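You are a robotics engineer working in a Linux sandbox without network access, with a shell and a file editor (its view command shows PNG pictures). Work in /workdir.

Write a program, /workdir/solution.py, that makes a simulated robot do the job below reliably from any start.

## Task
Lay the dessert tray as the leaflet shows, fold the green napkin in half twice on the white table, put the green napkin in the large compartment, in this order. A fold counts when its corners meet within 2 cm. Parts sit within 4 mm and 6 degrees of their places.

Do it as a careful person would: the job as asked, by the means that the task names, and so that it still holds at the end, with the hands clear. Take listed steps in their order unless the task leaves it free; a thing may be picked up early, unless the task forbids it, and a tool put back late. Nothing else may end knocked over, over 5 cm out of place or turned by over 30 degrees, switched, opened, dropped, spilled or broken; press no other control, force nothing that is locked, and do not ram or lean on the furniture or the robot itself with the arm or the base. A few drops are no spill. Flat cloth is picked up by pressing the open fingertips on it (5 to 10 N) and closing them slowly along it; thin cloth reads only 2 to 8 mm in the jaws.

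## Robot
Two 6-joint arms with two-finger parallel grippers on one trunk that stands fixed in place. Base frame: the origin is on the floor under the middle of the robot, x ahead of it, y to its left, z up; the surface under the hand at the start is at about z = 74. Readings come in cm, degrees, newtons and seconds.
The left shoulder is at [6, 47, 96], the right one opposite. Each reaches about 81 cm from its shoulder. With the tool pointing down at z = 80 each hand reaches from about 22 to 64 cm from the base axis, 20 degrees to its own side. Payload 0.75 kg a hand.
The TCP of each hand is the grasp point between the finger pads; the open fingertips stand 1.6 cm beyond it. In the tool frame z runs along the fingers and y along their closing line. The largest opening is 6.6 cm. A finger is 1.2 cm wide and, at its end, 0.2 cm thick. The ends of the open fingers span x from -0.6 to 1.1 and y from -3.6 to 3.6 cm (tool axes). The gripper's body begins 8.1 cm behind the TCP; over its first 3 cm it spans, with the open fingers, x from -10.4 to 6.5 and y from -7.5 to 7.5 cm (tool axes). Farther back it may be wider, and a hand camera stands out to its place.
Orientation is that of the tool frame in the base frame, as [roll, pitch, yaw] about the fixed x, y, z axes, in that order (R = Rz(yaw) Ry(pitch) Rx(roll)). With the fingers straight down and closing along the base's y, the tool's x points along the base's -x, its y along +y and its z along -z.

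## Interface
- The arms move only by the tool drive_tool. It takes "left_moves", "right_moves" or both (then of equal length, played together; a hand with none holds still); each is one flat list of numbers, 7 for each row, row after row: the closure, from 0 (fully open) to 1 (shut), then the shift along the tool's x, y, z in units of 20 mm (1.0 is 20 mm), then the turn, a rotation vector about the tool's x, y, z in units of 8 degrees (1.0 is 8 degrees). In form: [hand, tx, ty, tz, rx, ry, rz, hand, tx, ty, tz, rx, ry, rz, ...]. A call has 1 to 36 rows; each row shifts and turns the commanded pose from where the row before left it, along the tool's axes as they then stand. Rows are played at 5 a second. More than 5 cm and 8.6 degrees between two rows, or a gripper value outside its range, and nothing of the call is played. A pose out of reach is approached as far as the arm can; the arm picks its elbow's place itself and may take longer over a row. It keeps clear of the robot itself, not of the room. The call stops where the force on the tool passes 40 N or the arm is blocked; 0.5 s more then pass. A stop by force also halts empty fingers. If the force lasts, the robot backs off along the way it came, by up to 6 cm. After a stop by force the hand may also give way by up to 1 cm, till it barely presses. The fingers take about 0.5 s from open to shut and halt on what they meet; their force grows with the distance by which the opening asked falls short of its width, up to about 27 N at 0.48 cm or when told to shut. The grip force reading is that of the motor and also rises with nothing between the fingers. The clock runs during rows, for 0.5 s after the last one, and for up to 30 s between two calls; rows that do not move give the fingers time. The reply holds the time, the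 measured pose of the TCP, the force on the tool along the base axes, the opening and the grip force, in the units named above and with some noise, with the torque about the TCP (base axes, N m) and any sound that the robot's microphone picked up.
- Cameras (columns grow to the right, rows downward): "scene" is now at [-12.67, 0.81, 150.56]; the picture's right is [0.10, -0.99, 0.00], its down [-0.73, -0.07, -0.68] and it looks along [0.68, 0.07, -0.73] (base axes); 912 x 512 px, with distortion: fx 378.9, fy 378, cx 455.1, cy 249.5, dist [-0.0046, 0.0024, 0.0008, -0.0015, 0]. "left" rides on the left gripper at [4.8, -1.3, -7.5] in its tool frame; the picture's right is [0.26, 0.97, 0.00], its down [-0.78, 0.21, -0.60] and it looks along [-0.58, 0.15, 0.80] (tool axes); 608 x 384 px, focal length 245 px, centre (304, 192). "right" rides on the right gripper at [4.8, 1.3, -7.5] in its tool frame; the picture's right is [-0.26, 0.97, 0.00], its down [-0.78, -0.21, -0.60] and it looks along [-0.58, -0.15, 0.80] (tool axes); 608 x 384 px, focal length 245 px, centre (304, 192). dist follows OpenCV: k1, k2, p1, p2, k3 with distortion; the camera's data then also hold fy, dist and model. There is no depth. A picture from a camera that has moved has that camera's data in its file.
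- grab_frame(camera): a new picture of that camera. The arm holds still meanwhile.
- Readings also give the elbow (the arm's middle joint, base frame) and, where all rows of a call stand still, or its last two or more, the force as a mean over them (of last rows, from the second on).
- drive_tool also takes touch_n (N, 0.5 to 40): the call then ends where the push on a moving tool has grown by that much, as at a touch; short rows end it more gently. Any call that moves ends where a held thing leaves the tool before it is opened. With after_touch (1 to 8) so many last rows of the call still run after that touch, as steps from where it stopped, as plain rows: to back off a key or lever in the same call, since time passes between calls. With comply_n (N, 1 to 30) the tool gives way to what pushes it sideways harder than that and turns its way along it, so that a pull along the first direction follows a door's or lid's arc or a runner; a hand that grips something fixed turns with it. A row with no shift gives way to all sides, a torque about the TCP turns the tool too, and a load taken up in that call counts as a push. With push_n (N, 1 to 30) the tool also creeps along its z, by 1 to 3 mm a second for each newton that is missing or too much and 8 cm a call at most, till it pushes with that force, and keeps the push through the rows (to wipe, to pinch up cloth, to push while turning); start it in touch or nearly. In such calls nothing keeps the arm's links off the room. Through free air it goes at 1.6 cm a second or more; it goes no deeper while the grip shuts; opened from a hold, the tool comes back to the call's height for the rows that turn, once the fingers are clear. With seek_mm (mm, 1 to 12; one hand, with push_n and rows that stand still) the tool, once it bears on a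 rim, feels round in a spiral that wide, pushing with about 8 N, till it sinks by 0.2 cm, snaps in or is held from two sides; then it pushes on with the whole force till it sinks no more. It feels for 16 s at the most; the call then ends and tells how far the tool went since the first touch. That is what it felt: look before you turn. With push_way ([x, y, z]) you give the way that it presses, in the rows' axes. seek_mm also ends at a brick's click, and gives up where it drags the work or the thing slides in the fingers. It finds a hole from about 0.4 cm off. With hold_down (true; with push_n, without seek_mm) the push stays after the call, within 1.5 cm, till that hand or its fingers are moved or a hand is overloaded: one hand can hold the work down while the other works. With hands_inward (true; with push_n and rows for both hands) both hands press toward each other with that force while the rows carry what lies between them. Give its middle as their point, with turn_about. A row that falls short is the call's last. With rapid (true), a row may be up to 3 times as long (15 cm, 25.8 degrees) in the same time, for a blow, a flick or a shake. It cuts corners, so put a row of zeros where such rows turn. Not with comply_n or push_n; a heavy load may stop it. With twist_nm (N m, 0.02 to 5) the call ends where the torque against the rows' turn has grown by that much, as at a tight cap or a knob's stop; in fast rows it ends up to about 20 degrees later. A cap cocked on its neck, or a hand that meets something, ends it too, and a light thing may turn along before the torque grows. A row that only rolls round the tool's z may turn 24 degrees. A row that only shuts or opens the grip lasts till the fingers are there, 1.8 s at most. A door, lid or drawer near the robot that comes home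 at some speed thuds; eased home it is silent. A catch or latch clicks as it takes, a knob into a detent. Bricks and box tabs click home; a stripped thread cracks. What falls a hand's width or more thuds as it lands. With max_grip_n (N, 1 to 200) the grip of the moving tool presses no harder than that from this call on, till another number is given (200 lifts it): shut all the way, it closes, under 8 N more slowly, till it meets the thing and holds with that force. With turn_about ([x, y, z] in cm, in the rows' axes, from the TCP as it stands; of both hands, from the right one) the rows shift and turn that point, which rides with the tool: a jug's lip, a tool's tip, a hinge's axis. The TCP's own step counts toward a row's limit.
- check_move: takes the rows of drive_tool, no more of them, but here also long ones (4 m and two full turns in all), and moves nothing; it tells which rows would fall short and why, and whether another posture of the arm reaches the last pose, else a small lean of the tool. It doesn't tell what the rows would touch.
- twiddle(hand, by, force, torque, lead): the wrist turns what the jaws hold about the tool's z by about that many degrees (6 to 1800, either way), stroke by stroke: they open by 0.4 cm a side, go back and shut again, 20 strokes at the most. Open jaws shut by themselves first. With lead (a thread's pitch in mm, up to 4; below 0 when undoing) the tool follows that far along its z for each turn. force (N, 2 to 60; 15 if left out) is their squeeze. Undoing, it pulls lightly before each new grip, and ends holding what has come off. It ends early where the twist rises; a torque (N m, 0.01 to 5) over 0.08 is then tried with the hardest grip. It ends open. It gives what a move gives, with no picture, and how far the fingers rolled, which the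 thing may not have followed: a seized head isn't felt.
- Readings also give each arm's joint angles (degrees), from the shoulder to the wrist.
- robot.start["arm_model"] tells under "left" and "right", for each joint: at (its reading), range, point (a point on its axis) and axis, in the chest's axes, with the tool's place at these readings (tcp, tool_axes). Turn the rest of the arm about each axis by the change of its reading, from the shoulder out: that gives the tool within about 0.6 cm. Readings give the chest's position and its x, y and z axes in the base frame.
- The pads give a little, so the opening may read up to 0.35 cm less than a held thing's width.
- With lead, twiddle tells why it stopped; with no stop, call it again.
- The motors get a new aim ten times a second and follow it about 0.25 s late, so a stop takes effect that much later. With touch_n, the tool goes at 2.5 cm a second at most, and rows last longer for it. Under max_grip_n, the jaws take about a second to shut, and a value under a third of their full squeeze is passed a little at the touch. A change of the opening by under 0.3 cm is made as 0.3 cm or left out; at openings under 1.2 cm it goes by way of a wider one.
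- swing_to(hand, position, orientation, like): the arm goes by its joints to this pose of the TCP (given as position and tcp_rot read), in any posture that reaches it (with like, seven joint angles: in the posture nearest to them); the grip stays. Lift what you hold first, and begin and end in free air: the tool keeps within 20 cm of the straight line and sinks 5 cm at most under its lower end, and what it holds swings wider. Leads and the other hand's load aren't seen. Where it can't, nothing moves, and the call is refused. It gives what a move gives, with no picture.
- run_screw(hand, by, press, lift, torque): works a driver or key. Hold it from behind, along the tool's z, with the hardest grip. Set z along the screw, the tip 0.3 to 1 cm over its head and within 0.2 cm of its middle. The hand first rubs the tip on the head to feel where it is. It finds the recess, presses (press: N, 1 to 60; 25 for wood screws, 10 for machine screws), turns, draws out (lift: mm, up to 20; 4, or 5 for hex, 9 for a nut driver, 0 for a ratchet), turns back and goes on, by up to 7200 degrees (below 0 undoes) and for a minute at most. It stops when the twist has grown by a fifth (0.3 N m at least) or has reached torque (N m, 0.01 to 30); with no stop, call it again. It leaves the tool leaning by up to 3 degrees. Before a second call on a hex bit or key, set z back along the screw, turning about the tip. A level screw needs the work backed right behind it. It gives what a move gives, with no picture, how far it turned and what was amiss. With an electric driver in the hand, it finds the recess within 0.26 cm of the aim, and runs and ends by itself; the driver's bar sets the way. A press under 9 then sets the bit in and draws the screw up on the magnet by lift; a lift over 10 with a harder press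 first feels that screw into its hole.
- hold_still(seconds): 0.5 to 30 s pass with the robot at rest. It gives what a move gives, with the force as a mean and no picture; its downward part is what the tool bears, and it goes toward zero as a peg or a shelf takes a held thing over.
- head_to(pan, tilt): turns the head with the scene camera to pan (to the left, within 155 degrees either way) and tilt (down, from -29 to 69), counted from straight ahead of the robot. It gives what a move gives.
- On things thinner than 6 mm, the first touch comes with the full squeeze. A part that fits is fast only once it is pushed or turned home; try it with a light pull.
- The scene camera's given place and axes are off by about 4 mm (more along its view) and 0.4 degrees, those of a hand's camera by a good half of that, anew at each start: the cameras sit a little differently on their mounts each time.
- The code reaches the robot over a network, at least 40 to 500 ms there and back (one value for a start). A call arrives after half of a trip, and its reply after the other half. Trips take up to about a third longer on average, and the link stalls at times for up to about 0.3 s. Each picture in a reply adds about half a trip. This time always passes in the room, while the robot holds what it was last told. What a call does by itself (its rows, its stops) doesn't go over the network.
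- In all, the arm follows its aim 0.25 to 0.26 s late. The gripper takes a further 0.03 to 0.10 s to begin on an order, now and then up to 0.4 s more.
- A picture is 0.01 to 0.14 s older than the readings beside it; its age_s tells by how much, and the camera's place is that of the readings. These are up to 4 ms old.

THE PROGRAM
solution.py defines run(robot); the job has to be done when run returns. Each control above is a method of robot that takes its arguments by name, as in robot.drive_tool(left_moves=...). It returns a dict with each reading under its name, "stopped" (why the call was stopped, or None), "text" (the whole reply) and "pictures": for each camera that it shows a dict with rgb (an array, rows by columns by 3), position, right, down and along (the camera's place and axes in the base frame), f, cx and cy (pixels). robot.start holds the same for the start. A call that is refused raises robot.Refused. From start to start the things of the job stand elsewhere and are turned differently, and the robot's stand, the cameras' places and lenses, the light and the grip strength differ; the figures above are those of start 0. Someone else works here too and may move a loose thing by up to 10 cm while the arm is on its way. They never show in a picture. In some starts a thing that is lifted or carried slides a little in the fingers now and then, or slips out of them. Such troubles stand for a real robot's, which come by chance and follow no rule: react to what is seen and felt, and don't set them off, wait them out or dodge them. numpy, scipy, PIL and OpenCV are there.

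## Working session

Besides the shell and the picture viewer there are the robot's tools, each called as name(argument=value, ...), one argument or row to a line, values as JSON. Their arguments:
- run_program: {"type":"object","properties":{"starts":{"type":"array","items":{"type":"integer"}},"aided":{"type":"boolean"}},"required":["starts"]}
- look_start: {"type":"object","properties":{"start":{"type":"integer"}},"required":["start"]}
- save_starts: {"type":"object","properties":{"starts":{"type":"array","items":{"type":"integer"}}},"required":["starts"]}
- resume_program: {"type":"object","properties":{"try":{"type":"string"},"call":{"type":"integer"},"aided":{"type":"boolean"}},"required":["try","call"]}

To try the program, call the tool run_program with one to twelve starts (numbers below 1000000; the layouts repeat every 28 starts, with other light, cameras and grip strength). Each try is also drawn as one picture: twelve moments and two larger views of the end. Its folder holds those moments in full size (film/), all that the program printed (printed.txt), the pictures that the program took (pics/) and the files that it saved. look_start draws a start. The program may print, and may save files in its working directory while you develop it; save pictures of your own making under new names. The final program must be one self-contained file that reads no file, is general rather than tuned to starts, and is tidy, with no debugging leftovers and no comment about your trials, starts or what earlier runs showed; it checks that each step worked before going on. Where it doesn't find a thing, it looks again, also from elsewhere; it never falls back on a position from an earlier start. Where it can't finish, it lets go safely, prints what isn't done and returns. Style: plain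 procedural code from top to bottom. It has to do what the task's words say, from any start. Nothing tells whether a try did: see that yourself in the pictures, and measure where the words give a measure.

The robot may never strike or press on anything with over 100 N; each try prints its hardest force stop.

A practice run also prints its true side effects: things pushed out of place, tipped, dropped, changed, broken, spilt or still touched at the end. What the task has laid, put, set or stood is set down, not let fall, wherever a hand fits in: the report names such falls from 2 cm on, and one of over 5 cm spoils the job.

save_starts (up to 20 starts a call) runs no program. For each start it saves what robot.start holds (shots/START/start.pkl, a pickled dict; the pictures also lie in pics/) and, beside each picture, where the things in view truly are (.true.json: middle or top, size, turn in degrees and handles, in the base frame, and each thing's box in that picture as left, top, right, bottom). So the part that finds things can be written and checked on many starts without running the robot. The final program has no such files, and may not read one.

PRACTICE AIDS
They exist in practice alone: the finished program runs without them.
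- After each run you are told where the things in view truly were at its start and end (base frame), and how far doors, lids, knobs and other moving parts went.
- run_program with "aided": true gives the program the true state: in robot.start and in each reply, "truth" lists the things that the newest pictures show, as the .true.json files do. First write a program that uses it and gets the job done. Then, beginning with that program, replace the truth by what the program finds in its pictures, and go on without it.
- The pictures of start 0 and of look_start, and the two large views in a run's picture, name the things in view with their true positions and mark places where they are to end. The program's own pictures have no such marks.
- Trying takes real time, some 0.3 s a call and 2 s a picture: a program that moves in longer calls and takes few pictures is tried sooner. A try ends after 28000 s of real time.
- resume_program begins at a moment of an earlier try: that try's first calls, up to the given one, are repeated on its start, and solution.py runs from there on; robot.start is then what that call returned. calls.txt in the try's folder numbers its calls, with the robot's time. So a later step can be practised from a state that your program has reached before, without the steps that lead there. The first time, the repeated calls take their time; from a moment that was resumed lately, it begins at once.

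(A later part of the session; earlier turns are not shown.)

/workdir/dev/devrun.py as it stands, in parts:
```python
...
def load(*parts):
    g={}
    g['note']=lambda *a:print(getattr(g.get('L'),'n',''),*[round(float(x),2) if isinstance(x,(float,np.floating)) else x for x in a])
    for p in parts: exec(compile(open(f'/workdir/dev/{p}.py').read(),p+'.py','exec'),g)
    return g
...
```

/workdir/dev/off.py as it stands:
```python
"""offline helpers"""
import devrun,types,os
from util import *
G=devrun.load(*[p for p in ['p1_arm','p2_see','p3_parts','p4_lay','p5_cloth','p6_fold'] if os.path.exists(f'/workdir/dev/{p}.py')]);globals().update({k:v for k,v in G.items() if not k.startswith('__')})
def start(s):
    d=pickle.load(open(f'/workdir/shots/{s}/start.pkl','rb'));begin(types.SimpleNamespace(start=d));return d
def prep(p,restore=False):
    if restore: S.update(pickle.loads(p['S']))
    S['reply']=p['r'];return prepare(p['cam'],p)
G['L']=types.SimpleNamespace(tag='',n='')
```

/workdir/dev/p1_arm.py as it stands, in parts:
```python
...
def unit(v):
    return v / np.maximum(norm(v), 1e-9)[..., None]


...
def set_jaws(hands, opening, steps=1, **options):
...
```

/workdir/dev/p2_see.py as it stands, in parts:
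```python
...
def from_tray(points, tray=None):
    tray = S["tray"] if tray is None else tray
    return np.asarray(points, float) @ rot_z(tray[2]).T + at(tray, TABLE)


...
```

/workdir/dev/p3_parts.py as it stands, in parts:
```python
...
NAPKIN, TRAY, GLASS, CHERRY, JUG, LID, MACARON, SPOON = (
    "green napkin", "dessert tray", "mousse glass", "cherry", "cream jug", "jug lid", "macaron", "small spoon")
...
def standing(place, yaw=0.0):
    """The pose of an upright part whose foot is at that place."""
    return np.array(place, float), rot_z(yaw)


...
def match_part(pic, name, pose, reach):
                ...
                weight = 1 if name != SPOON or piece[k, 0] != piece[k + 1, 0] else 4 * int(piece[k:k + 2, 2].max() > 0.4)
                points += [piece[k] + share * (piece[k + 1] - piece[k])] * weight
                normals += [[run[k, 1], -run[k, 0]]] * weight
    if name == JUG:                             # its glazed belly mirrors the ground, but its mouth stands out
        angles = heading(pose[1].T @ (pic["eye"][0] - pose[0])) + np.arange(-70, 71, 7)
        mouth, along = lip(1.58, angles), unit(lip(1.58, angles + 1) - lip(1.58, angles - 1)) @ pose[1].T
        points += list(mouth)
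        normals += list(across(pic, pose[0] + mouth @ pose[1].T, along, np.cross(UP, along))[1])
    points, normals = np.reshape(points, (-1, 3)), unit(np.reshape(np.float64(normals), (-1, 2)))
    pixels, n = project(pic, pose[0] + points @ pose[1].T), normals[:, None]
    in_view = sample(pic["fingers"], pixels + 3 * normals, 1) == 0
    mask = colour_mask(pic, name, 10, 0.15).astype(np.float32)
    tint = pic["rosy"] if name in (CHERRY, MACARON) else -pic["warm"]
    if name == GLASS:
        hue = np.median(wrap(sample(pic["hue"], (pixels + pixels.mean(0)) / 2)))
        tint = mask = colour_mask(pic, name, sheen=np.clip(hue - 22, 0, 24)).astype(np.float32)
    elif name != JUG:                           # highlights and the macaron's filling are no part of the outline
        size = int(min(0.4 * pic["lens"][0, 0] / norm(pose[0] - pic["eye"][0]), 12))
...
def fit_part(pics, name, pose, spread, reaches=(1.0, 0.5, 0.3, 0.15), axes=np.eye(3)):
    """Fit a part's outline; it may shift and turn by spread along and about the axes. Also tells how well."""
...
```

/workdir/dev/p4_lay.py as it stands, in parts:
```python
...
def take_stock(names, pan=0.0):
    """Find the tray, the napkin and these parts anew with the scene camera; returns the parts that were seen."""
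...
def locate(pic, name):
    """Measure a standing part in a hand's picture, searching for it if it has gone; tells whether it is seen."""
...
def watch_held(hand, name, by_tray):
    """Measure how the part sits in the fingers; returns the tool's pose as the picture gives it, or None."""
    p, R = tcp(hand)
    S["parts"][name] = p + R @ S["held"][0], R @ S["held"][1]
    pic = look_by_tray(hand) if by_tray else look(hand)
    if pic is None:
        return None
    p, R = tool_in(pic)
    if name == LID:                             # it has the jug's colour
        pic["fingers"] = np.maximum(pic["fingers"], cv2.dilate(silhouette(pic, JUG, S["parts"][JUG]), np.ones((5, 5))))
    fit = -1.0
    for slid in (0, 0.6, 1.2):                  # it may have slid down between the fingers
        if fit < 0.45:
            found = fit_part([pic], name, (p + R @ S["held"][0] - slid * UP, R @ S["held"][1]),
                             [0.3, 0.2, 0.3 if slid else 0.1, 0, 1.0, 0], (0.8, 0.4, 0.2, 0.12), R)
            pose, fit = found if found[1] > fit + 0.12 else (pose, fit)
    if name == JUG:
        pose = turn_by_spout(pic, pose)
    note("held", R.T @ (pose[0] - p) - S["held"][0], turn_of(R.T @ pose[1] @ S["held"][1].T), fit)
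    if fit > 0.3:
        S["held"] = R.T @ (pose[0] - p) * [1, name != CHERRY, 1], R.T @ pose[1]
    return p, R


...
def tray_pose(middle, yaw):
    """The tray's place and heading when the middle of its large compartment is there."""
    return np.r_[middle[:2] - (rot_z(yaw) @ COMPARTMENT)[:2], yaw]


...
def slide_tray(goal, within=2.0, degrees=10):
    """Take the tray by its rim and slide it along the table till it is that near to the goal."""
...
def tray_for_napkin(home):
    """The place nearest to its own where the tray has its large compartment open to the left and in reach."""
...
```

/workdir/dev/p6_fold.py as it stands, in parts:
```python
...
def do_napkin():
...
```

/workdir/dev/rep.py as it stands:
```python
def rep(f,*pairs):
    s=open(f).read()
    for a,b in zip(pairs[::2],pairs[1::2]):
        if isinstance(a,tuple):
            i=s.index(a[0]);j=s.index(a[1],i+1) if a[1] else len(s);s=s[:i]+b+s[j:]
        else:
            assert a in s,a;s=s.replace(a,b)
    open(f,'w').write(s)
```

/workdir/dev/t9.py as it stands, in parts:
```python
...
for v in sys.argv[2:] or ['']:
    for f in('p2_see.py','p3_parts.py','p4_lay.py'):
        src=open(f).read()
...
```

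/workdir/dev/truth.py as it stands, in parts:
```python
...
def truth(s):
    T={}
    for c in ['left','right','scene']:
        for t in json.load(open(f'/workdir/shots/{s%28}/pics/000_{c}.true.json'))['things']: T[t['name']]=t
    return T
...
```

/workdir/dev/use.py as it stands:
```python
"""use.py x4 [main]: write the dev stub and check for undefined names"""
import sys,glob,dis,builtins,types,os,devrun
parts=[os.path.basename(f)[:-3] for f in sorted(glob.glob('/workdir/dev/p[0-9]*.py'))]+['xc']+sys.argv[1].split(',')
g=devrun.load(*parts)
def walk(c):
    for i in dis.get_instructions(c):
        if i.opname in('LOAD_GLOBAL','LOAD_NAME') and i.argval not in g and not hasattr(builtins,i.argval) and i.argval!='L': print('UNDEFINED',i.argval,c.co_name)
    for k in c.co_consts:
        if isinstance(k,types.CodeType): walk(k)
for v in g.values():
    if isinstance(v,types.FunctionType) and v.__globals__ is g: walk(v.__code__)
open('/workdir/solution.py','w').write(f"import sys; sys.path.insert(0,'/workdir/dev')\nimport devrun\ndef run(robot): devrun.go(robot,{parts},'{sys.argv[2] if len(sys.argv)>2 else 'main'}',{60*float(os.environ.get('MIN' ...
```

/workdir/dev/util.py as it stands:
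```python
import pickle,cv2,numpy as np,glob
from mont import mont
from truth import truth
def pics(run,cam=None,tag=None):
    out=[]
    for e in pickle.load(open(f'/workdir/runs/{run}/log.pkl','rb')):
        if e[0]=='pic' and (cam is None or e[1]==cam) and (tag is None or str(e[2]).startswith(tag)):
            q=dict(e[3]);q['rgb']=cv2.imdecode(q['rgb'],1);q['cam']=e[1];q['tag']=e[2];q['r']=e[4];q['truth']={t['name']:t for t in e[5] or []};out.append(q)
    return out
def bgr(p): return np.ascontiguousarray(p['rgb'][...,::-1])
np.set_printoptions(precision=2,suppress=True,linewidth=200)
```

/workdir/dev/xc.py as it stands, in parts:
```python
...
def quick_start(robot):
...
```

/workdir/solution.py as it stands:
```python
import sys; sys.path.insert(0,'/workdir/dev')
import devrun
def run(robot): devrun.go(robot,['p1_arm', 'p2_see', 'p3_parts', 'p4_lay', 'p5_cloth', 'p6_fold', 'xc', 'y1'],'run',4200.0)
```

View /workdir/dev/a.png

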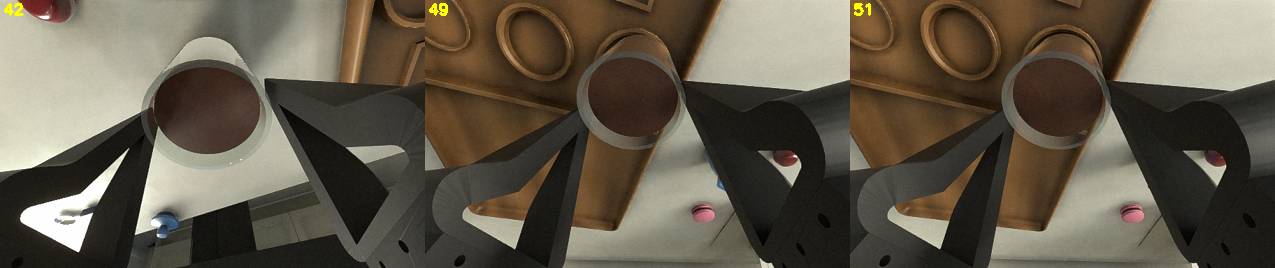

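```bash
cd /workdir/dev; python - <<'E'
from rep import rep
rep('p4_lay.py',('    fit = -1.0\n    for slid','''    if name == JUG:
        pose = turn_by_spout'''),
'''    place, axes = p + R @ S["held"][0], R @ S["held"][1]
    pose, fit = fit_part([pic], name, (place, axes), [0.3, 0.2, 0.1, 0, 1.0, 0], (0.8, 0.4, 0.2, 0.12), R)
    for aside, down in itertools.product((0, -1, 1), (0.6, 1.4)) if fit < 0.45 else []:     # it may have slid
        slid, better = fit_part([pic], name, (place + aside * R[:, 0] - down * UP, axes), [0.6, 0.2, 0.6, 0, 1.0, 0],
                                (0.8, 0.4, 0.2, 0.12), R)
        if better > max(fit + 0.1, 0.5):
            pose, fit = slid, better
''')
from off import *
import time
for p in pics('058_start21','right'):
    if p['n'] in (49,51,62):
        pic=prep(p,True);G['look']=lambda h:dict(pic);t=time.time();watch_held('right',GLASS,True);print(time.time()-t)
p=pics('058_start9')[-1];pic=prep(p,True);print(locate(pic,GLASS))
E
```

```text
 matches 70 67 [0.01 0.15 0.08]
 held [0.26 0.14 1.62] [-0.    0.21 -0.  ] 0.72
0.6855149269104004
 matches 63 66 [-0.02  0.19  0.1 ]
 held [0.19 0.12 1.74] [-0.    0.19  0.  ] 0.65
0.7655689716339111
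 matches 69 61 [0.19 0.34 0.11]
 held [ 0.09 -0.01  0.9 ] [-0.  -0.1 -0. ] 0.95
0.6847531795501709
 locate mousse glass [0.   0.   0.02] 0.0
Falsep3_parts.py:99: RuntimeWarning: Mean of empty slice.
  hue = np.median(wrap(sample(pic["hue"], (pixels + pixels.mean(0)) / 2)))
numpy/_core/_methods.py:136: RuntimeWarning: invalid value encountered in divide
  ret = um.true_divide(
numpy/_core/fromnumeric.py:3860: RuntimeWarning: Mean of empty slice.
  return _methods._mean(a, axis=axis, dtype=dtype,
numpy/_core/_methods.py:144: RuntimeWarning: invalid value encountered in divide
  ret = ret.dtype.type(ret / rcount)
```

```bash
cd /workdir/dev; python - <<'E'
from rep import rep
rep('p3_parts.py','''    points, normals = np.reshape(points, (-1, 3)), unit(np.reshape(np.float64(normals), (-1, 2)))
''','''    if not points:
        return (np.zeros((0, 3)), np.zeros((0, 2)), np.zeros((0, 2))), 12
    points, normals = np.array(points), unit(np.float64(normals))
''')
from off import *
for f in sorted(glob.glob('cal/*.pkl'),key=lambda f:int(f[4:-4])):
    s=int(f[4:-4]);S.update(pickle.load(open(f,'rb')));T=truth(s);S['tray']=np.r_[T[TRAY]['centre'][:2],T[TRAY]['yaw']]
    b=tray_for_napkin(S['tray']);print(s,S['edge'],S['leaflet'],S['tray'].round(),from_tray(COMPARTMENT)[:2].round(),'->',from_tray(COMPARTMENT,b)[:2].round(),round(b[2]),np.round(T[NAPKIN]['centre'][:2]))
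E
```

```text
0 21.75 [61.5 14.   6. ] [ 50. -26. -95.] [ 57. -27.] -> [ 53. -29.] -95 [46. 30.]
2 22.25 [65.  1.  6.] [ 38. -41. 178.] [ 38. -48.] -> [ 49. -48.] -92 [51. 21.]
3 25.0 [ 67. -11.   4.] [  44.  -46. -172.] [ 46. -53.] -> [ 50. -53.] -92 [51. 13.]
4 30.0 [70.5  7.5  6. ] [ 52. -30. 178.] [ 52. -37.] -> [ 55. -37.] -92 [58. 30.]
5 21.5 [58.5 14.5  4. ] [ 58. -28.  75.] [ 51. -26.] -> [ 49. -29.] 75 [46. 28.]
7 30.25 [71.5  9.5  6. ] [ 51. -26. -88.] [ 58. -25.] -> [ 58. -29.] -88 [56. 29.]
10 25.0 [67. 19.  1.] [ 57. -34. -89.] [ 64. -34.] -> [ 57. -34.] -89 [52. 31.]
11 21.75 [62. 12.  2.] [ 49. -27. -87.] [ 56. -26.] -> [ 52. -29.] -87 [39. 31.]
12 22.25 [65.5  1.   1. ] [ 49. -45.  87.] [ 41. -45.] -> [ 45. -45.] 87 [47. 20.]
13 24.75 [68.5  9.  -4. ] [ 61. -31. -91.] [ 69. -31.] -> [ 56. -31.] -91 [46. 26.]
15 25.25 [69.  18.5  0. ] [  39.  -26. -177.] [ 40. -33.] -> [ 50. -33.] -92 [53. 36.]
17 25.0 [66. 17.  3.] [  55.  -24. -102.] [ 62. -25.] -> [ 57. -29.] -102 [56. 34.]
19 25.0 [67.   9.5  1. ] [  42.  -36. -178.] [ 42. -43.] -> [ 50. -43.] -92 [44. 26.]
23 22.0 [64.5  6.   0. ] [ 58. -38.  80.] [ 51. -37.] -> [ 51. -37.] 80 [51. 20.]
25 29.5 [74.  8.  0.] [ 54. -35. 175.] [ 53. -42.] -> [ 54. -42.] -92 [50. 25.]
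27 25.5 [70.  1.  2.] [ 48. -41. -94.] [ 55. -42.] -> [ 55. -42.] -94 [54. 22.]
```

```bash
cd /workdir/dev; cat > y5.py <<'E'
def main(robot):
    global RAISED
    print(time.strftime('%H:%M:%S'))
    if START>=28: return
    RAISED=(5.0,7.0,3.8)[[0,7,10,11,13,17,27,5,12,23,4,19].index(START)%3];note('RAISED',RAISED)
    quick_start(robot);S['parts']={};take_stock([]);home=S['tray']
    S['parts']={n:standing(from_tray(PARTS[n]['place'])) for n in (GLASS,JUG)}
    S["berth"] = tray_for_napkin(home)
    unturned = tray_pose(from_tray(COMPARTMENT, S["berth"]), home[2])
    slide_tray(unturned);slide_tray(S["berth"], 3.0)
    set_jaws(SIDE, OPENING, max_grip_n=200)
    do_napkin();note('DONE')
E
MIN=48 python use.py y5
```

```text
ok ['p1_arm', 'p2_see', 'p3_parts', 'p4_lay', 'p5_cloth', 'p6_fold', 'xc', 'y5']
```

run_program(
  starts=[0,7,10,11,13,17,27,5,12,23,4,19],
  aided=true,
)

```text
start 0: the program ran to its end; ended at 712 s after 259 calls; force stops 0; side effects: none; picture: runs/059_start0/film.png
truly, at the start (base frame, cm): dessert tray middle [49.9, -26.4, 75.0], turned -95.0 degrees; mousse glass middle [43.3, 8.3, 77.2], turned 62.0 degrees; cherry middle [34.7, 3.6, 75.0], turned -52.0 degrees; cream jug middle [46.9, -6.0, 76.5], turned -125.0 degrees; jug lid middle [55.7, -5.9, 75.3], turned -72.0 degrees; macaron middle [55.5, 1.4, 75.0], turned -144.0 degrees; small spoon middle [28.4, 12.0, 74.5], turned 133.0 degrees; green napkin middle [46.1, 29.7, 76.3], its own corners [[51.5, 28.7, 74.1], [48.9, 20.3, 74.1], [41.5, 24.0, 74.1], [47.7, 41.0, 74.1]], 21% lying open; white table top [52.5, 10.0, 74.0], turned -90.0 degrees; large compartment top [57.1, -27.1, 74.5], turned -95.0 degrees; dessert tray leaflet middle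 [71.9, 15.4, 87.3], turned -86.0 degrees
truly, at the end (base frame, cm): dessert tray middle [47.1, -27.1, 75.0], turned -91.0 degrees; mousse glass middle [60.6, 81.1, 77.2], turned 138.0 degrees; cherry middle [47.4, 82.3, 75.0], turned 54.0 degrees; cream jug middle [38.6, -27.5, 77.5], turned -134.0 degrees; jug lid middle [33.4, -18.1, 75.9], turned -91.0 degrees; macaron middle [42.7, 82.2, 75.0], turned -57.0 degrees; small spoon middle [37.4, 79.9, 74.5], turned -113.0 degrees; green napkin middle [53.6, -26.6, 75.1], its own corners [[62.6, -19.9, 74.8], [60.2, -20.3, 76.3], [63.7, -20.4, 75.0], [61.5, -18.6, 74.7]], 27% lying open; white table top [52.5, 10.0, 74.0], turned -90.0 degrees; large compartment top [54.3, -27.3, 74.5], turned -91.0 degrees

start 7: the program ran to its end; ended at 818 s after 344 calls; force stops 3, the hardest at 40 N; side effects: dt napkin is still touched; picture: runs/059_start7/film.png
truly, at the start (base frame, cm): dessert tray middle [51.2, -25.5, 75.0], turned -88.0 degrees; mousse glass middle [50.6, 7.5, 77.2], turned 64.0 degrees; cherry middle [52.6, 14.3, 75.0], turned 97.0 degrees; cream jug middle [61.4, 8.3, 76.5], turned -174.0 degrees; jug lid middle [63.9, -8.5, 75.3], turned -52.0 degrees; macaron middle [59.6, 1.9, 75.0], turned 95.0 degrees; small spoon middle [36.7, 11.4, 74.5], turned -82.0 degrees; green napkin middle [56.0, 28.9, 76.4], its own corners [[60.4, 26.1, 74.1], [52.6, 19.7, 74.3], [48.7, 28.0, 74.1], [64.1, 41.6, 74.1]], 22% lying open; white table top [62.5, 10.0, 74.0], turned -90.0 degrees; large compartment top [58.5, -25.3, 74.5], turned -88.0 degrees
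truly, at the end (base frame, cm): dessert tray middle [50.0, -28.2, 75.0], turned -94.0 degrees; mousse glass middle [61.1, 80.9, 77.2], turned 139.0 degrees; cherry middle [46.7, 82.2, 75.0], turned 171.0 degrees; cream jug middle [52.1, 84.4, 76.0], turned -109.0 degrees; jug lid middle [35.5, -24.6, 75.9], turned -42.0 degrees; macaron middle [41.2, 81.6, 75.0], turned 180.0 degrees; small spoon middle [38.0, 83.4, 74.5], turned 41.0 degrees; green napkin middle [46.2, 22.0, 75.6], its own corners [[47.3, 13.7, 74.1], [49.6, 22.2, 74.0], [54.5, 20.9, 74.1], [51.4, 23.4, 74.1]], 18% lying open; white table top [62.5, 10.0, 74.0], turned -90.0 degrees; large compartment top [57.3, -28.8, 74.5], turned -94.0 degrees; dessert tray leaflet middle [80.8, 10.9, 87.3], turned -85.0 degrees
or('dev time limit')
                                 ^^^^^^^^^^^^^^^^^^^^^^^^^^^^^^^^^^^^
TimeoutError: dev time limit

start 10: the program ran to its end; ended at 868 s after 383 calls; force stops 1, the hardest at 40 N; side effects: dt napkin is still touched; picture: runs/059_start10/film.png
truly, at the start (base frame, cm): dessert tray middle [57.2, -34.3, 75.0], turned -89.0 degrees; mousse glass middle [56.5, 5.0, 77.2], turned 41.0 degrees; cherry middle [50.6, -16.0, 75.0], turned -168.0 degrees; cream jug middle [48.7, -9.0, 76.5], turned -104.0 degrees; jug lid middle [44.6, 1.2, 75.3], turned -7.0 degrees; macaron middle [63.4, -6.7, 75.0], turned 66.0 degrees; small spoon middle [38.6, 8.5, 74.5], turned -178.0 degrees; green napkin middle [52.2, 31.4, 76.4], its own corners [[56.9, 28.7, 74.1], [53.4, 22.1, 75.4], [47.7, 31.3, 74.1], [56.6, 42.6, 74.1]], 20% lying open; white table top [57.5, 10.0, 74.0], turned -90.0 degrees; large compartment top [64.4, -34.2,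 74.5], turned -89.0 degrees
truly, at the end (base frame, cm): dessert tray middle [50.5, -35.3, 75.0], turned -88.0 degrees; mousse glass middle [62.5, 82.4, 77.2], turned 113.0 degrees; cherry middle [50.6, -16.0, 75.0], turned -168.0 degrees; cream jug middle [42.1, -36.2, 77.1], turned -128.0 degrees; macaron middle [38.6, -44.3, 75.6], turned 32.0 degrees; small spoon middle [37.6, 79.6, 74.5], turned -82.0 degrees; green napkin middle [47.1, 9.2, 74.4], its own corners [[55.4, -7.6, 74.8], [33.0, -4.8, 74.1], [37.3, 27.1, 75.1], [54.3, 24.9, 74.2]], 72% lying open; white table top [57.5, 10.0, 74.0], turned -90.0 degrees; large compartment top [57.7, -35.0, 74.5], turned -88.0 degrees; dessert tray leaflet middle [77.0, 19.5, 87.3], turned -90.0 degrees
or('dev time limit')
                                 ^^^^^^^^^^^^^^^^^^^^^^^^^^^^^^^^^^^^
TimeoutError: dev time limit

start 11: the program ran to its end; ended at 809 s after 344 calls; force stops 0; side effects: dt napkin is still touched; picture: runs/059_start11/film.png
truly, at the start (base frame, cm): dessert tray middle [48.8, -26.7, 75.0], turned -87.0 degrees; mousse glass middle [45.8, -2.3, 77.2], turned 101.0 degrees; cherry middle [44.2, 12.3, 75.0], turned -165.0 degrees; cream jug middle [30.0, -7.7, 76.5], turned -40.0 degrees; jug lid middle [53.2, 8.9, 75.3], turned -34.0 degrees; macaron middle [38.4, 12.9, 75.0], turned -148.0 degrees; small spoon middle [26.8, 12.5, 74.5], turned 105.0 degrees; green napkin middle [38.7, 30.9, 76.1], its own corners [[44.1, 32.4, 74.1], [42.3, 23.4, 74.5], [34.7, 23.1, 75.9], [40.3, 42.7, 74.1]], 21% lying open; white table top [52.5, 10.0, 74.0], turned -90.0 degrees; large compartment top [56.0, -26.3, 74.5], turned -87.0 degrees; dessert tray leaflet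 middle [71.2, 11.6, 87.3], turned -90.0 degrees
truly, at the end (base frame, cm): dessert tray middle [44.2, -29.7, 75.0], turned -87.0 degrees; mousse glass middle [35.3, -23.1, 77.8], turned 93.0 degrees; cherry middle [49.0, 81.4, 75.0], turned -79.0 degrees; cream jug middle [36.0, -30.9, 77.6], turned -65.0 degrees; jug lid middle [54.0, 80.3, 75.3], turned 43.0 degrees; macaron middle [43.8, 81.2, 75.0], turned -55.0 degrees; small spoon middle [35.8, 80.0, 74.5], turned -147.0 degrees; green napkin middle [52.6, 3.6, 75.1], its own corners [[52.1, -2.6, 74.1], [44.7, 12.3, 74.1], [49.6, 21.4, 74.1], [56.4, -6.3, 74.1]], 28% lying open; white table top [52.5, 10.0, 74.0], turned -90.0 degrees; large compartment top [51.4, -29.3, 74.5], turned -87.0 degrees; dessert tray leaflet middle [71.2, 11.6, 87.3], turned -90.0 degrees
or('dev time limit')
                                 ^^^^^^^^^^^^^^^^^^^^^^^^^^^^^^^^^^^^
TimeoutError: dev time limit

start 13: the program ran to its end; ended at 776 s after 344 calls; force stops 2, the hardest at 44 N; side effects: dt napkin is still touched; picture: runs/059_start13/film.png
truly, at the start (base frame, cm): dessert tray middle [61.4, -30.6, 75.0], turned -91.0 degrees; mousse glass middle [41.7, 4.1, 77.2], turned 146.0 degrees; cherry middle [44.0, -3.8, 75.0], turned -116.0 degrees; cream jug middle [51.9, -4.7, 76.5], turned -53.0 degrees; jug lid middle [50.0, 2.2, 75.3], turned 180.0 degrees; macaron middle [60.2, -2.6, 75.0], turned -1.0 degrees; small spoon middle [35.1, -12.7, 74.5], turned 85.0 degrees; green napkin middle [45.9, 25.6, 76.6], its own corners [[51.9, 21.0, 74.1], [44.6, 14.7, 74.1], [37.7, 24.3, 76.3], [50.0, 39.3, 75.6]], 20% lying open; white table top [57.5, 5.0, 74.0], turned -90.0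 degrees; large compartment top [68.7, -30.7, 74.5], turned -91.0 degrees
truly, at the end (base frame, cm): dessert tray middle [49.8, -31.2, 75.0], turned -90.0 degrees; mousse glass middle [57.5, 75.3, 77.2], turned -133.0 degrees; cherry middle [35.2, -40.3, 75.7], turned -170.0 degrees; cream jug middle [41.3, -31.7, 77.1], turned -70.0 degrees; jug lid middle [51.7, 80.7, 75.3], turned -94.0 degrees; macaron middle [38.6, -40.2, 75.8], turned -28.0 degrees; small spoon middle [36.6, -28.9, 75.6], turned 61.0 degrees; green napkin middle [38.2, 18.3, 74.9], its own corners [[54.7, 20.2, 74.1], [34.3, 3.3, 75.1], [40.8, 6.9, 74.2], [42.2, 26.6, 74.1]], 40% lying open; white table top [57.5, 5.0, 74.0], turned -90.0 degrees; large compartment top [57.1, -31.2, 74.5], turned -90.0 degrees; dessert tray leaflet middle [78.2, 8.3, 87.3], turned -95.0 degrees
or('dev time limit')
                                 ^^^^^^^^^^^^^^^^^^^^^^^^^^^^^^^^^^^^
TimeoutError: dev time limit

start 17: the program ran to its end; ended at 794 s after 294 calls; force stops 0; side effects: none; picture: runs/059_start17/film.png
truly, at the start (base frame, cm): dessert tray middle [55.3, -23.9, 75.0], turned -102.0 degrees; mousse glass middle [59.4, -3.7, 77.2], turned 20.0 degrees; cherry middle [62.2, 9.9, 75.0], turned 58.0 degrees; cream jug middle [49.5, -0.5, 76.5], turned 26.0 degrees; jug lid middle [53.8, 17.8, 75.3], turned 37.0 degrees; macaron middle [40.8, 14.8, 75.0], turned 160.0 degrees; small spoon middle [34.4, 1.0, 74.5], turned -145.0 degrees; green napkin middle [56.1, 34.4, 76.1], its own corners [[60.9, 31.5, 74.1], [54.0, 25.0, 74.4], [50.1, 30.8, 76.0], [64.8, 43.4, 74.1]], 21% lying open; white table top [57.5, 15.0, 74.0], turned -90.0 degrees; large compartment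 top [62.4, -25.4, 74.5], turned -102.0 degrees; dessert tray leaflet middle [76.0, 17.2, 87.3], turned -89.0 degrees
truly, at the end (base frame, cm): dessert tray middle [49.2, -27.3, 75.0], turned -101.0 degrees; mousse glass middle [42.1, -18.7, 78.2], turned 12.0 degrees; cherry middle [48.0, 81.8, 75.0], turned 133.0 degrees; cream jug middle [40.7, -26.2, 77.5], turned 11.0 degrees; jug lid middle [52.5, 82.2, 75.3], turned 108.0 degrees; macaron middle [41.8, 82.8, 75.0], turned -108.0 degrees; small spoon middle [38.6, 80.4, 74.5], turned -39.0 degrees; green napkin middle [57.6, -27.8, 75.2], its own corners [[66.9, -22.7, 76.5], [64.5, -22.7, 75.3], [67.0, -21.9, 76.9], [66.0, -22.8, 76.0]], 26% lying open; white table top [57.5, 15.0, 74.0], turned -90.0 degrees; large compartment top [56.3, -28.7, 74.5], turned -101.0 degrees
or('dev time limit')
                                 ^^^^^^^^^^^^^^^^^^^^^^^^^^^^^^^^^^^^
TimeoutError: dev time limit

start 27: the program ran to its end; ended at 759 s after 310 calls; force stops 1, the hardest at 40 N; side effects: dt napkin is still touched; picture: runs/059_start27/film.png
truly, at the start (base frame, cm): dessert tray middle [48.1, -41.1, 75.0], turned -94.0 degrees; mousse glass middle [32.4, -10.1, 77.2], turned 9.0 degrees; cherry middle [53.5, -1.4, 75.0], turned 46.0 degrees; cream jug middle [45.7, -19.4, 76.5], turned 136.0 degrees; jug lid middle [61.3, -13.3, 75.3], turned -58.0 degrees; macaron middle [59.7, 0.7, 75.0], turned -162.0 degrees; small spoon middle [37.9, 5.8, 74.5], turned 12.0 degrees; green napkin middle [54.4, 22.0, 76.2], its own corners [[60.3, 20.1, 74.1], [53.7, 12.6, 74.4], [49.4, 17.0, 74.2], [60.0, 33.4, 74.1]], 22% lying open; white table top [57.5, 5.0, 74.0], turned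 -90.0 degrees; large compartment top [55.4, -41.5, 74.5], turned -94.0 degrees
truly, at the end (base frame, cm): dessert tray middle [48.1, -41.1, 75.0], turned -94.0 degrees; mousse glass middle [40.0, -33.7, 77.8], turned -27.0 degrees; cherry middle [33.5, -49.0, 75.7], turned 30.0 degrees; cream jug middle [39.6, -40.9, 77.1], turned 109.0 degrees; jug lid middle [33.3, -33.7, 76.2], turned -63.0 degrees; macaron middle [40.0, 78.9, 75.0], turned -80.0 degrees; small spoon middle [35.5, 83.4, 74.5], turned 102.0 degrees; green napkin middle [46.3, 4.7, 74.4], its own corners [[32.0, -12.4, 74.2], [52.1, -7.4, 75.7], [54.5, 21.7, 74.3], [32.9, 20.9, 74.1]], 77% lying open; white table top [57.5, 5.0, 74.0], turned -90.0 degrees; large compartment top [55.4, -41.5, 74.5], turned -94.0 degrees; dessert tray leaflet middle [79.2, 1.3, 87.3], turned -89.0 degrees
or('dev time limit')
                                 ^^^^^^^^^^^^^^^^^^^^^^^^^^^^^^^^^^^^
TimeoutError: dev time limit

start 5: the program ran to its end; ended at 676 s after 253 calls; force stops 5, the hardest at 40 N; side effects: dt napkin is still touched; picture: runs/059_start5/film.png
truly, at the start (base frame, cm): dessert tray middle [57.8, -28.3, 75.0], turned 75.0 degrees; mousse glass middle [38.1, 0.0, 77.2], turned -117.0 degrees; cherry middle [53.2, -8.0, 75.0], turned -3.0 degrees; cream jug middle [48.7, 4.9, 76.5], turned -57.0 degrees; jug lid middle [41.8, 10.9, 75.3], turned -10.0 degrees; macaron middle [37.3, -8.0, 75.0], turned -42.0 degrees; small spoon middle [25.5, 1.1, 74.5], turned 124.0 degrees; green napkin middle [46.5, 28.4, 76.2], its own corners [[50.8, 26.1, 74.1], [45.1, 19.0, 74.1], [39.9, 27.9, 74.1], [50.4, 42.4, 74.1]], 20% lying open; white table top [52.5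, 10.0, 74.0], turned -90.0 degrees; large compartment top [50.8, -26.5, 74.5], turned 75.0 degrees
truly, at the end (base frame, cm): dessert tray middle [57.3, -30.2, 75.0], turned 75.0 degrees; mousse glass middle [64.8, 78.4, 77.2], turned -27.0 degrees; cherry middle [67.8, -28.6, 75.6], turned -24.0 degrees; cream jug middle [59.6, 81.2, 76.5], turned 21.0 degrees; jug lid middle [52.7, 82.1, 75.3], turned 74.0 degrees; macaron middle [59.8, -27.8, 75.9], turned -73.0 degrees; small spoon middle [64.1, -34.0, 75.9], turned 71.0 degrees; green napkin middle [47.4, 9.9, 85.4], its own corners [[47.4, -6.9, 91.3], [45.7, 13.7, 81.0], [39.4, 23.7, 75.6], [46.1, 16.5, 85.9]], 19% lying open; white table top [52.5, 10.0, 74.0], turned -90.0 degrees; large compartment top [50.3, -28.3, 74.5], turned 75.0 degrees; dessert tray leaflet middle [68.8, 15.8, 87.3], turned -86.0 degrees
or('dev time limit')
                                 ^^^^^^^^^^^^^^^^^^^^^^^^^^^^^^^^^^^^
TimeoutError: dev time limit

start 12: the program ran to its end; ended at 744 s after 329 calls; force stops 0; side effects: dt napkin is still touched; picture: runs/059_start12/film.png
truly, at the start (base frame, cm): dessert tray middle [48.6, -44.9, 75.0], turned 87.0 degrees; mousse glass middle [56.5, -23.8, 77.2], turned 156.0 degrees; cherry middle [41.3, -18.8, 75.0], turned 5.0 degrees; cream jug middle [45.4, -10.5, 76.5], turned -75.0 degrees; jug lid middle [54.6, -11.4, 75.3], turned 97.0 degrees; macaron middle [44.6, 0.7, 75.0], turned 97.0 degrees; small spoon middle [30.1, -0.8, 74.5], turned 48.0 degrees; green napkin middle [47.4, 19.9, 76.3], its own corners [[51.2, 16.8, 74.1], [44.4, 11.3, 74.3], [41.4, 16.1, 74.1], [56.3, 30.2, 74.1]], 22% lying open; white table top [52.5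, 0.0, 74.0], turned -90.0 degrees; large compartment top [41.4, -44.5, 74.5], turned 87.0 degrees; dessert tray leaflet middle [75.0, 1.5, 87.3], turned -90.0 degrees
truly, at the end (base frame, cm): dessert tray middle [52.4, -45.0, 75.0], turned 87.0 degrees; mousse glass middle [56.5, -23.8, 77.2], turned 156.0 degrees; cream jug middle [60.8, -44.9, 77.1], turned -111.0 degrees; jug lid middle [66.5, -54.0, 76.1], turned 58.0 degrees; macaron middle [42.4, 81.9, 75.0], turned -168.0 degrees; small spoon middle [68.7, -47.0, 76.1], turned -14.0 degrees; green napkin middle [46.7, -34.5, 76.2], its own corners [[55.0, -28.2, 74.1], [53.8, -27.6, 75.2], [55.5, -28.7, 74.1], [54.5, -28.0, 74.1]], 21% lying open; white table top [52.5, 0.0, 74.0], turned -90.0 degrees; large compartment top [45.1, -44.7, 74.5], turned 87.0 degrees
or('dev time limit')
                                 ^^^^^^^^^^^^^^^^^^^^^^^^^^^^^^^^^^^^
TimeoutError: dev time limit

start 23: the program ran to its end; ended at 834 s after 411 calls; force stops 1, the hardest at 40 N; side effects: none; picture: runs/059_start23/film.png
truly, at the start (base frame, cm): dessert tray middle [58.2, -38.3, 75.0], turned 80.0 degrees; mousse glass middle [36.9, -15.8, 77.2], turned 90.0 degrees; cherry middle [43.6, -9.2, 75.0], turned 107.0 degrees; cream jug middle [54.9, -18.6, 76.5], turned -154.0 degrees; jug lid middle [59.9, -10.6, 75.3], turned 75.0 degrees; macaron middle [57.0, -3.2, 75.0], turned 27.0 degrees; small spoon middle [25.1, -19.7, 74.5], turned -113.0 degrees; green napkin middle [51.0, 19.8, 76.0], its own corners [[55.7, 14.7, 74.1], [48.9, 8.7, 75.7], [44.3, 25.9, 77.4], [58.0, 29.0, 74.1]], 19% lying open; white table top [52.5, 0.0, 74.0], turned -90.0 degrees; large compartment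 top [51.1, -37.1, 74.5], turned 80.0 degrees; dessert tray leaflet middle [74.3, 7.5, 87.3], turned -90.0 degrees
truly, at the end (base frame, cm): dessert tray middle [58.0, -39.7, 75.0], turned 81.0 degrees; mousse glass middle [65.2, -47.8, 77.8], turned 50.0 degrees; cherry middle [64.2, -35.3, 75.6], turned 30.0 degrees; cream jug middle [63.2, -42.4, 77.7], turned 149.0 degrees; jug lid middle [72.0, -41.8, 75.9], turned -51.0 degrees; macaron middle [69.7, -32.0, 76.4], turned -2.0 degrees; small spoon middle [25.1, -19.7, 74.5], turned -113.0 degrees; green napkin middle [50.3, -37.9, 75.1], its own corners [[60.8, -32.3, 74.7], [57.4, -31.2, 74.8], [60.7, -35.1, 75.0], [58.9, -29.8, 74.7]], 27% lying open; white table top [52.5, 0.0, 74.0], turned -90.0 degrees; large compartment top [50.8, -38.5, 74.5], turned 81.0 degrees
truly, parts that move: light switch rocker turns from -7 (shut) to 7 (open) degrees: 7 at the start, 7 to 7 on the way, 7 at the end
or('dev time limit')
                                 ^^^^^^^^^^^^^^^^^^^^^^^^^^^^^^^^^^^^
TimeoutError: dev time limit

start 4: the program ran to its end; ended at 857 s after 342 calls; force stops 0; side effects: none; picture: runs/059_start4/film.png
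truly, at the start (base frame, cm): dessert tray middle [52.4, -30.1, 75.0], turned 178.0 degrees; mousse glass middle [46.7, 3.4, 77.2], turned 30.0 degrees; cherry middle [56.5, 7.9, 75.0], turned -48.0 degrees; cream jug middle [63.8, -3.2, 76.5], turned -75.0 degrees; jug lid middle [65.8, 10.7, 75.3], turned -36.0 degrees; macaron middle [37.2, 9.6, 75.0], turned 84.0 degrees; small spoon middle [38.9, -1.7, 74.5], turned -95.0 degrees; green napkin middle [58.4, 29.5, 76.5], its own corners [[62.8, 28.7, 74.0], [59.6, 20.1, 74.7], [55.7, 26.5, 78.6], [56.0, 42.4, 74.1]], 18% lying open; white table top [62.5, 10.0, 74.0], turned -90.0 degrees; large compartment top [52.1, -37.4, 74.5], turned 178.0 degrees
truly, at the end (base frame, cm): dessert tray middle [46.8, -38.9, 75.0], turned -97.0 degrees; mousse glass middle [61.4, 81.0, 77.2], turned 108.0 degrees; cherry middle [46.2, 82.6, 75.1], turned 43.0 degrees; cream jug middle [40.9, -39.3, 77.9], turned 11.0 degrees; jug lid middle [52.6, 81.0, 75.3], turned 33.0 degrees; macaron middle [42.6, 81.6, 75.0], turned 179.0 degrees; small spoon middle [34.1, -37.1, 75.8], turned -30.0 degrees; green napkin middle [47.1, 8.6, 74.3], its own corners [[54.6, -8.0, 74.8], [33.3, -8.0, 74.4], [31.2, 25.1, 74.3], [55.4, 24.7, 74.2]], 80% lying open; white table top [62.5, 10.0, 74.0], turned -90.0 degrees; large compartment top [54.0, -39.8, 74.5], turned -97.0 degrees; dessert tray leaflet middle [80.5, 8.0, 87.3], turned -88.0 degrees
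or('dev time limit')
                                 ^^^^^^^^^^^^^^^^^^^^^^^^^^^^^^^^^^^^
TimeoutError: dev time limit

start 19: the program ran to its end; ended at 827 s after 345 calls; force stops 0; side effects: dt napkin is still touched; picture: runs/059_start19/film.png
truly, at the start (base frame, cm): dessert tray middle [41.5, -35.6, 75.0], turned -178.0 degrees; mousse glass middle [53.6, 4.3, 77.2], turned 6.0 degrees; cherry middle [68.1, -14.9, 75.0], turned 120.0 degrees; cream jug middle [50.0, -7.3, 76.5], turned 169.0 degrees; jug lid middle [38.6, 1.8, 75.3], turned 149.0 degrees; macaron middle [45.0, 4.1, 75.0], turned -95.0 degrees; small spoon middle [33.4, -8.3, 74.5], turned -49.0 degrees; green napkin middle [44.3, 26.5, 76.3], its own corners [[51.0, 24.0, 74.1], [47.3, 16.7, 74.7], [36.5, 23.4, 74.1], [53.4, 37.9, 74.1]], 24% lying open; large compartment top [41.8, -42.8, 74.5], turned -178.0 degrees
truly, at the end (base frame, cm): dessert tray middle [42.5, -42.6, 75.0], turned -96.0 degrees; mousse glass middle [61.2, 83.7, 77.2], turned 85.0 degrees; cherry middle [68.1, -14.9, 75.0], turned 120.0 degrees; cream jug middle [34.1, -42.2, 77.1], turned -118.0 degrees; jug lid middle [51.7, 82.5, 75.3], turned -121.0 degrees; macaron middle [42.5, 82.9, 75.0], turned -2.0 degrees; small spoon middle [29.9, -41.1, 75.6], turned 32.0 degrees; green napkin middle [45.7, 9.5, 74.2], its own corners [[54.7, -7.0, 75.0], [54.0, 24.3, 74.2], [30.2, 25.7, 74.2], [32.1, -5.3, 75.6]], 82% lying open; white table top [57.5, 5.0, 74.0], turned -90.0 degrees; large compartment top [49.7, -43.4, 74.5], turned -96.0 degrees; dessert tray leaflet middle [76.5, 10.5, 87.3], turned -90.0 degrees
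truly, parts that move: light switch rocker turns from -7 (shut) to 7 (open) degrees: 7 at the start, 7 to 7 on the way, 7 at the end
or('dev time limit')
                                 ^^^^^^^^^^^^^^^^^^^^^^^^^^^^^^^^^^^^
TimeoutError: dev time limit
```

run_program(
  starts=[28],
  aided=true,
)

```text
start 28: the program ran to its end; ended at 0 s after 0 calls; force stops 0; side effects: none; picture: runs/060_start28/film.png
truly, at the start (base frame, cm): dessert tray middle [49.9, -26.4, 75.0], turned -95.0 degrees; mousse glass middle [43.3, 8.3, 77.2], turned 62.0 degrees; cherry middle [34.7, 3.6, 75.0], turned -52.0 degrees; cream jug middle [46.9, -6.0, 76.5], turned -125.0 degrees; jug lid middle [55.7, -5.9, 75.3], turned -72.0 degrees; macaron middle [55.5, 1.4, 75.0], turned -144.0 degrees; small spoon middle [28.4, 12.0, 74.5], turned 133.0 degrees; green napkin middle [46.1, 29.7, 76.3], its own corners [[51.5, 28.7, 74.1], [48.9, 20.3, 74.1], [41.5, 24.0, 74.1], [47.7, 41.0, 74.1]], 21% lying open; white table top [52.5, 10.0, 74.0], turned -90.0 degrees; large compartment top [57.1, -27.1, 74.5], turned -95.0 degrees; dessert tray leaflet middle [71.9, 15.4, 87.3], turned -86.0 degrees
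truly, at the end (base frame, cm): dessert tray middle [49.9, -26.4, 75.0], turned -95.0 degrees; mousse glass middle [43.3, 8.3, 77.2], turned 62.0 degrees; cherry middle [34.7, 3.6, 75.0], turned -52.0 degrees; cream jug middle [46.9, -6.0, 76.5], turned -125.0 degrees; jug lid middle [55.7, -5.9, 75.3], turned -72.0 degrees; macaron middle [55.5, 1.4, 75.0], turned -144.0 degrees; small spoon middle [28.4, 12.0, 74.5], turned 133.0 degrees; green napkin middle [46.1, 29.7, 76.3], its own corners [[51.5, 28.7, 74.1], [48.9, 20.3, 74.1], [41.5, 24.0, 74.1], [47.7, 41.0, 74.1]], 21% lying open; white table top [52.5, 10.0, 74.0], turned -90.0 degrees; large compartment top [57.1, -27.1, 74.5], turned -95.0 degrees; dessert tray leaflet middle [71.9, 15.4, 87.3], turned -86.0 degrees
```

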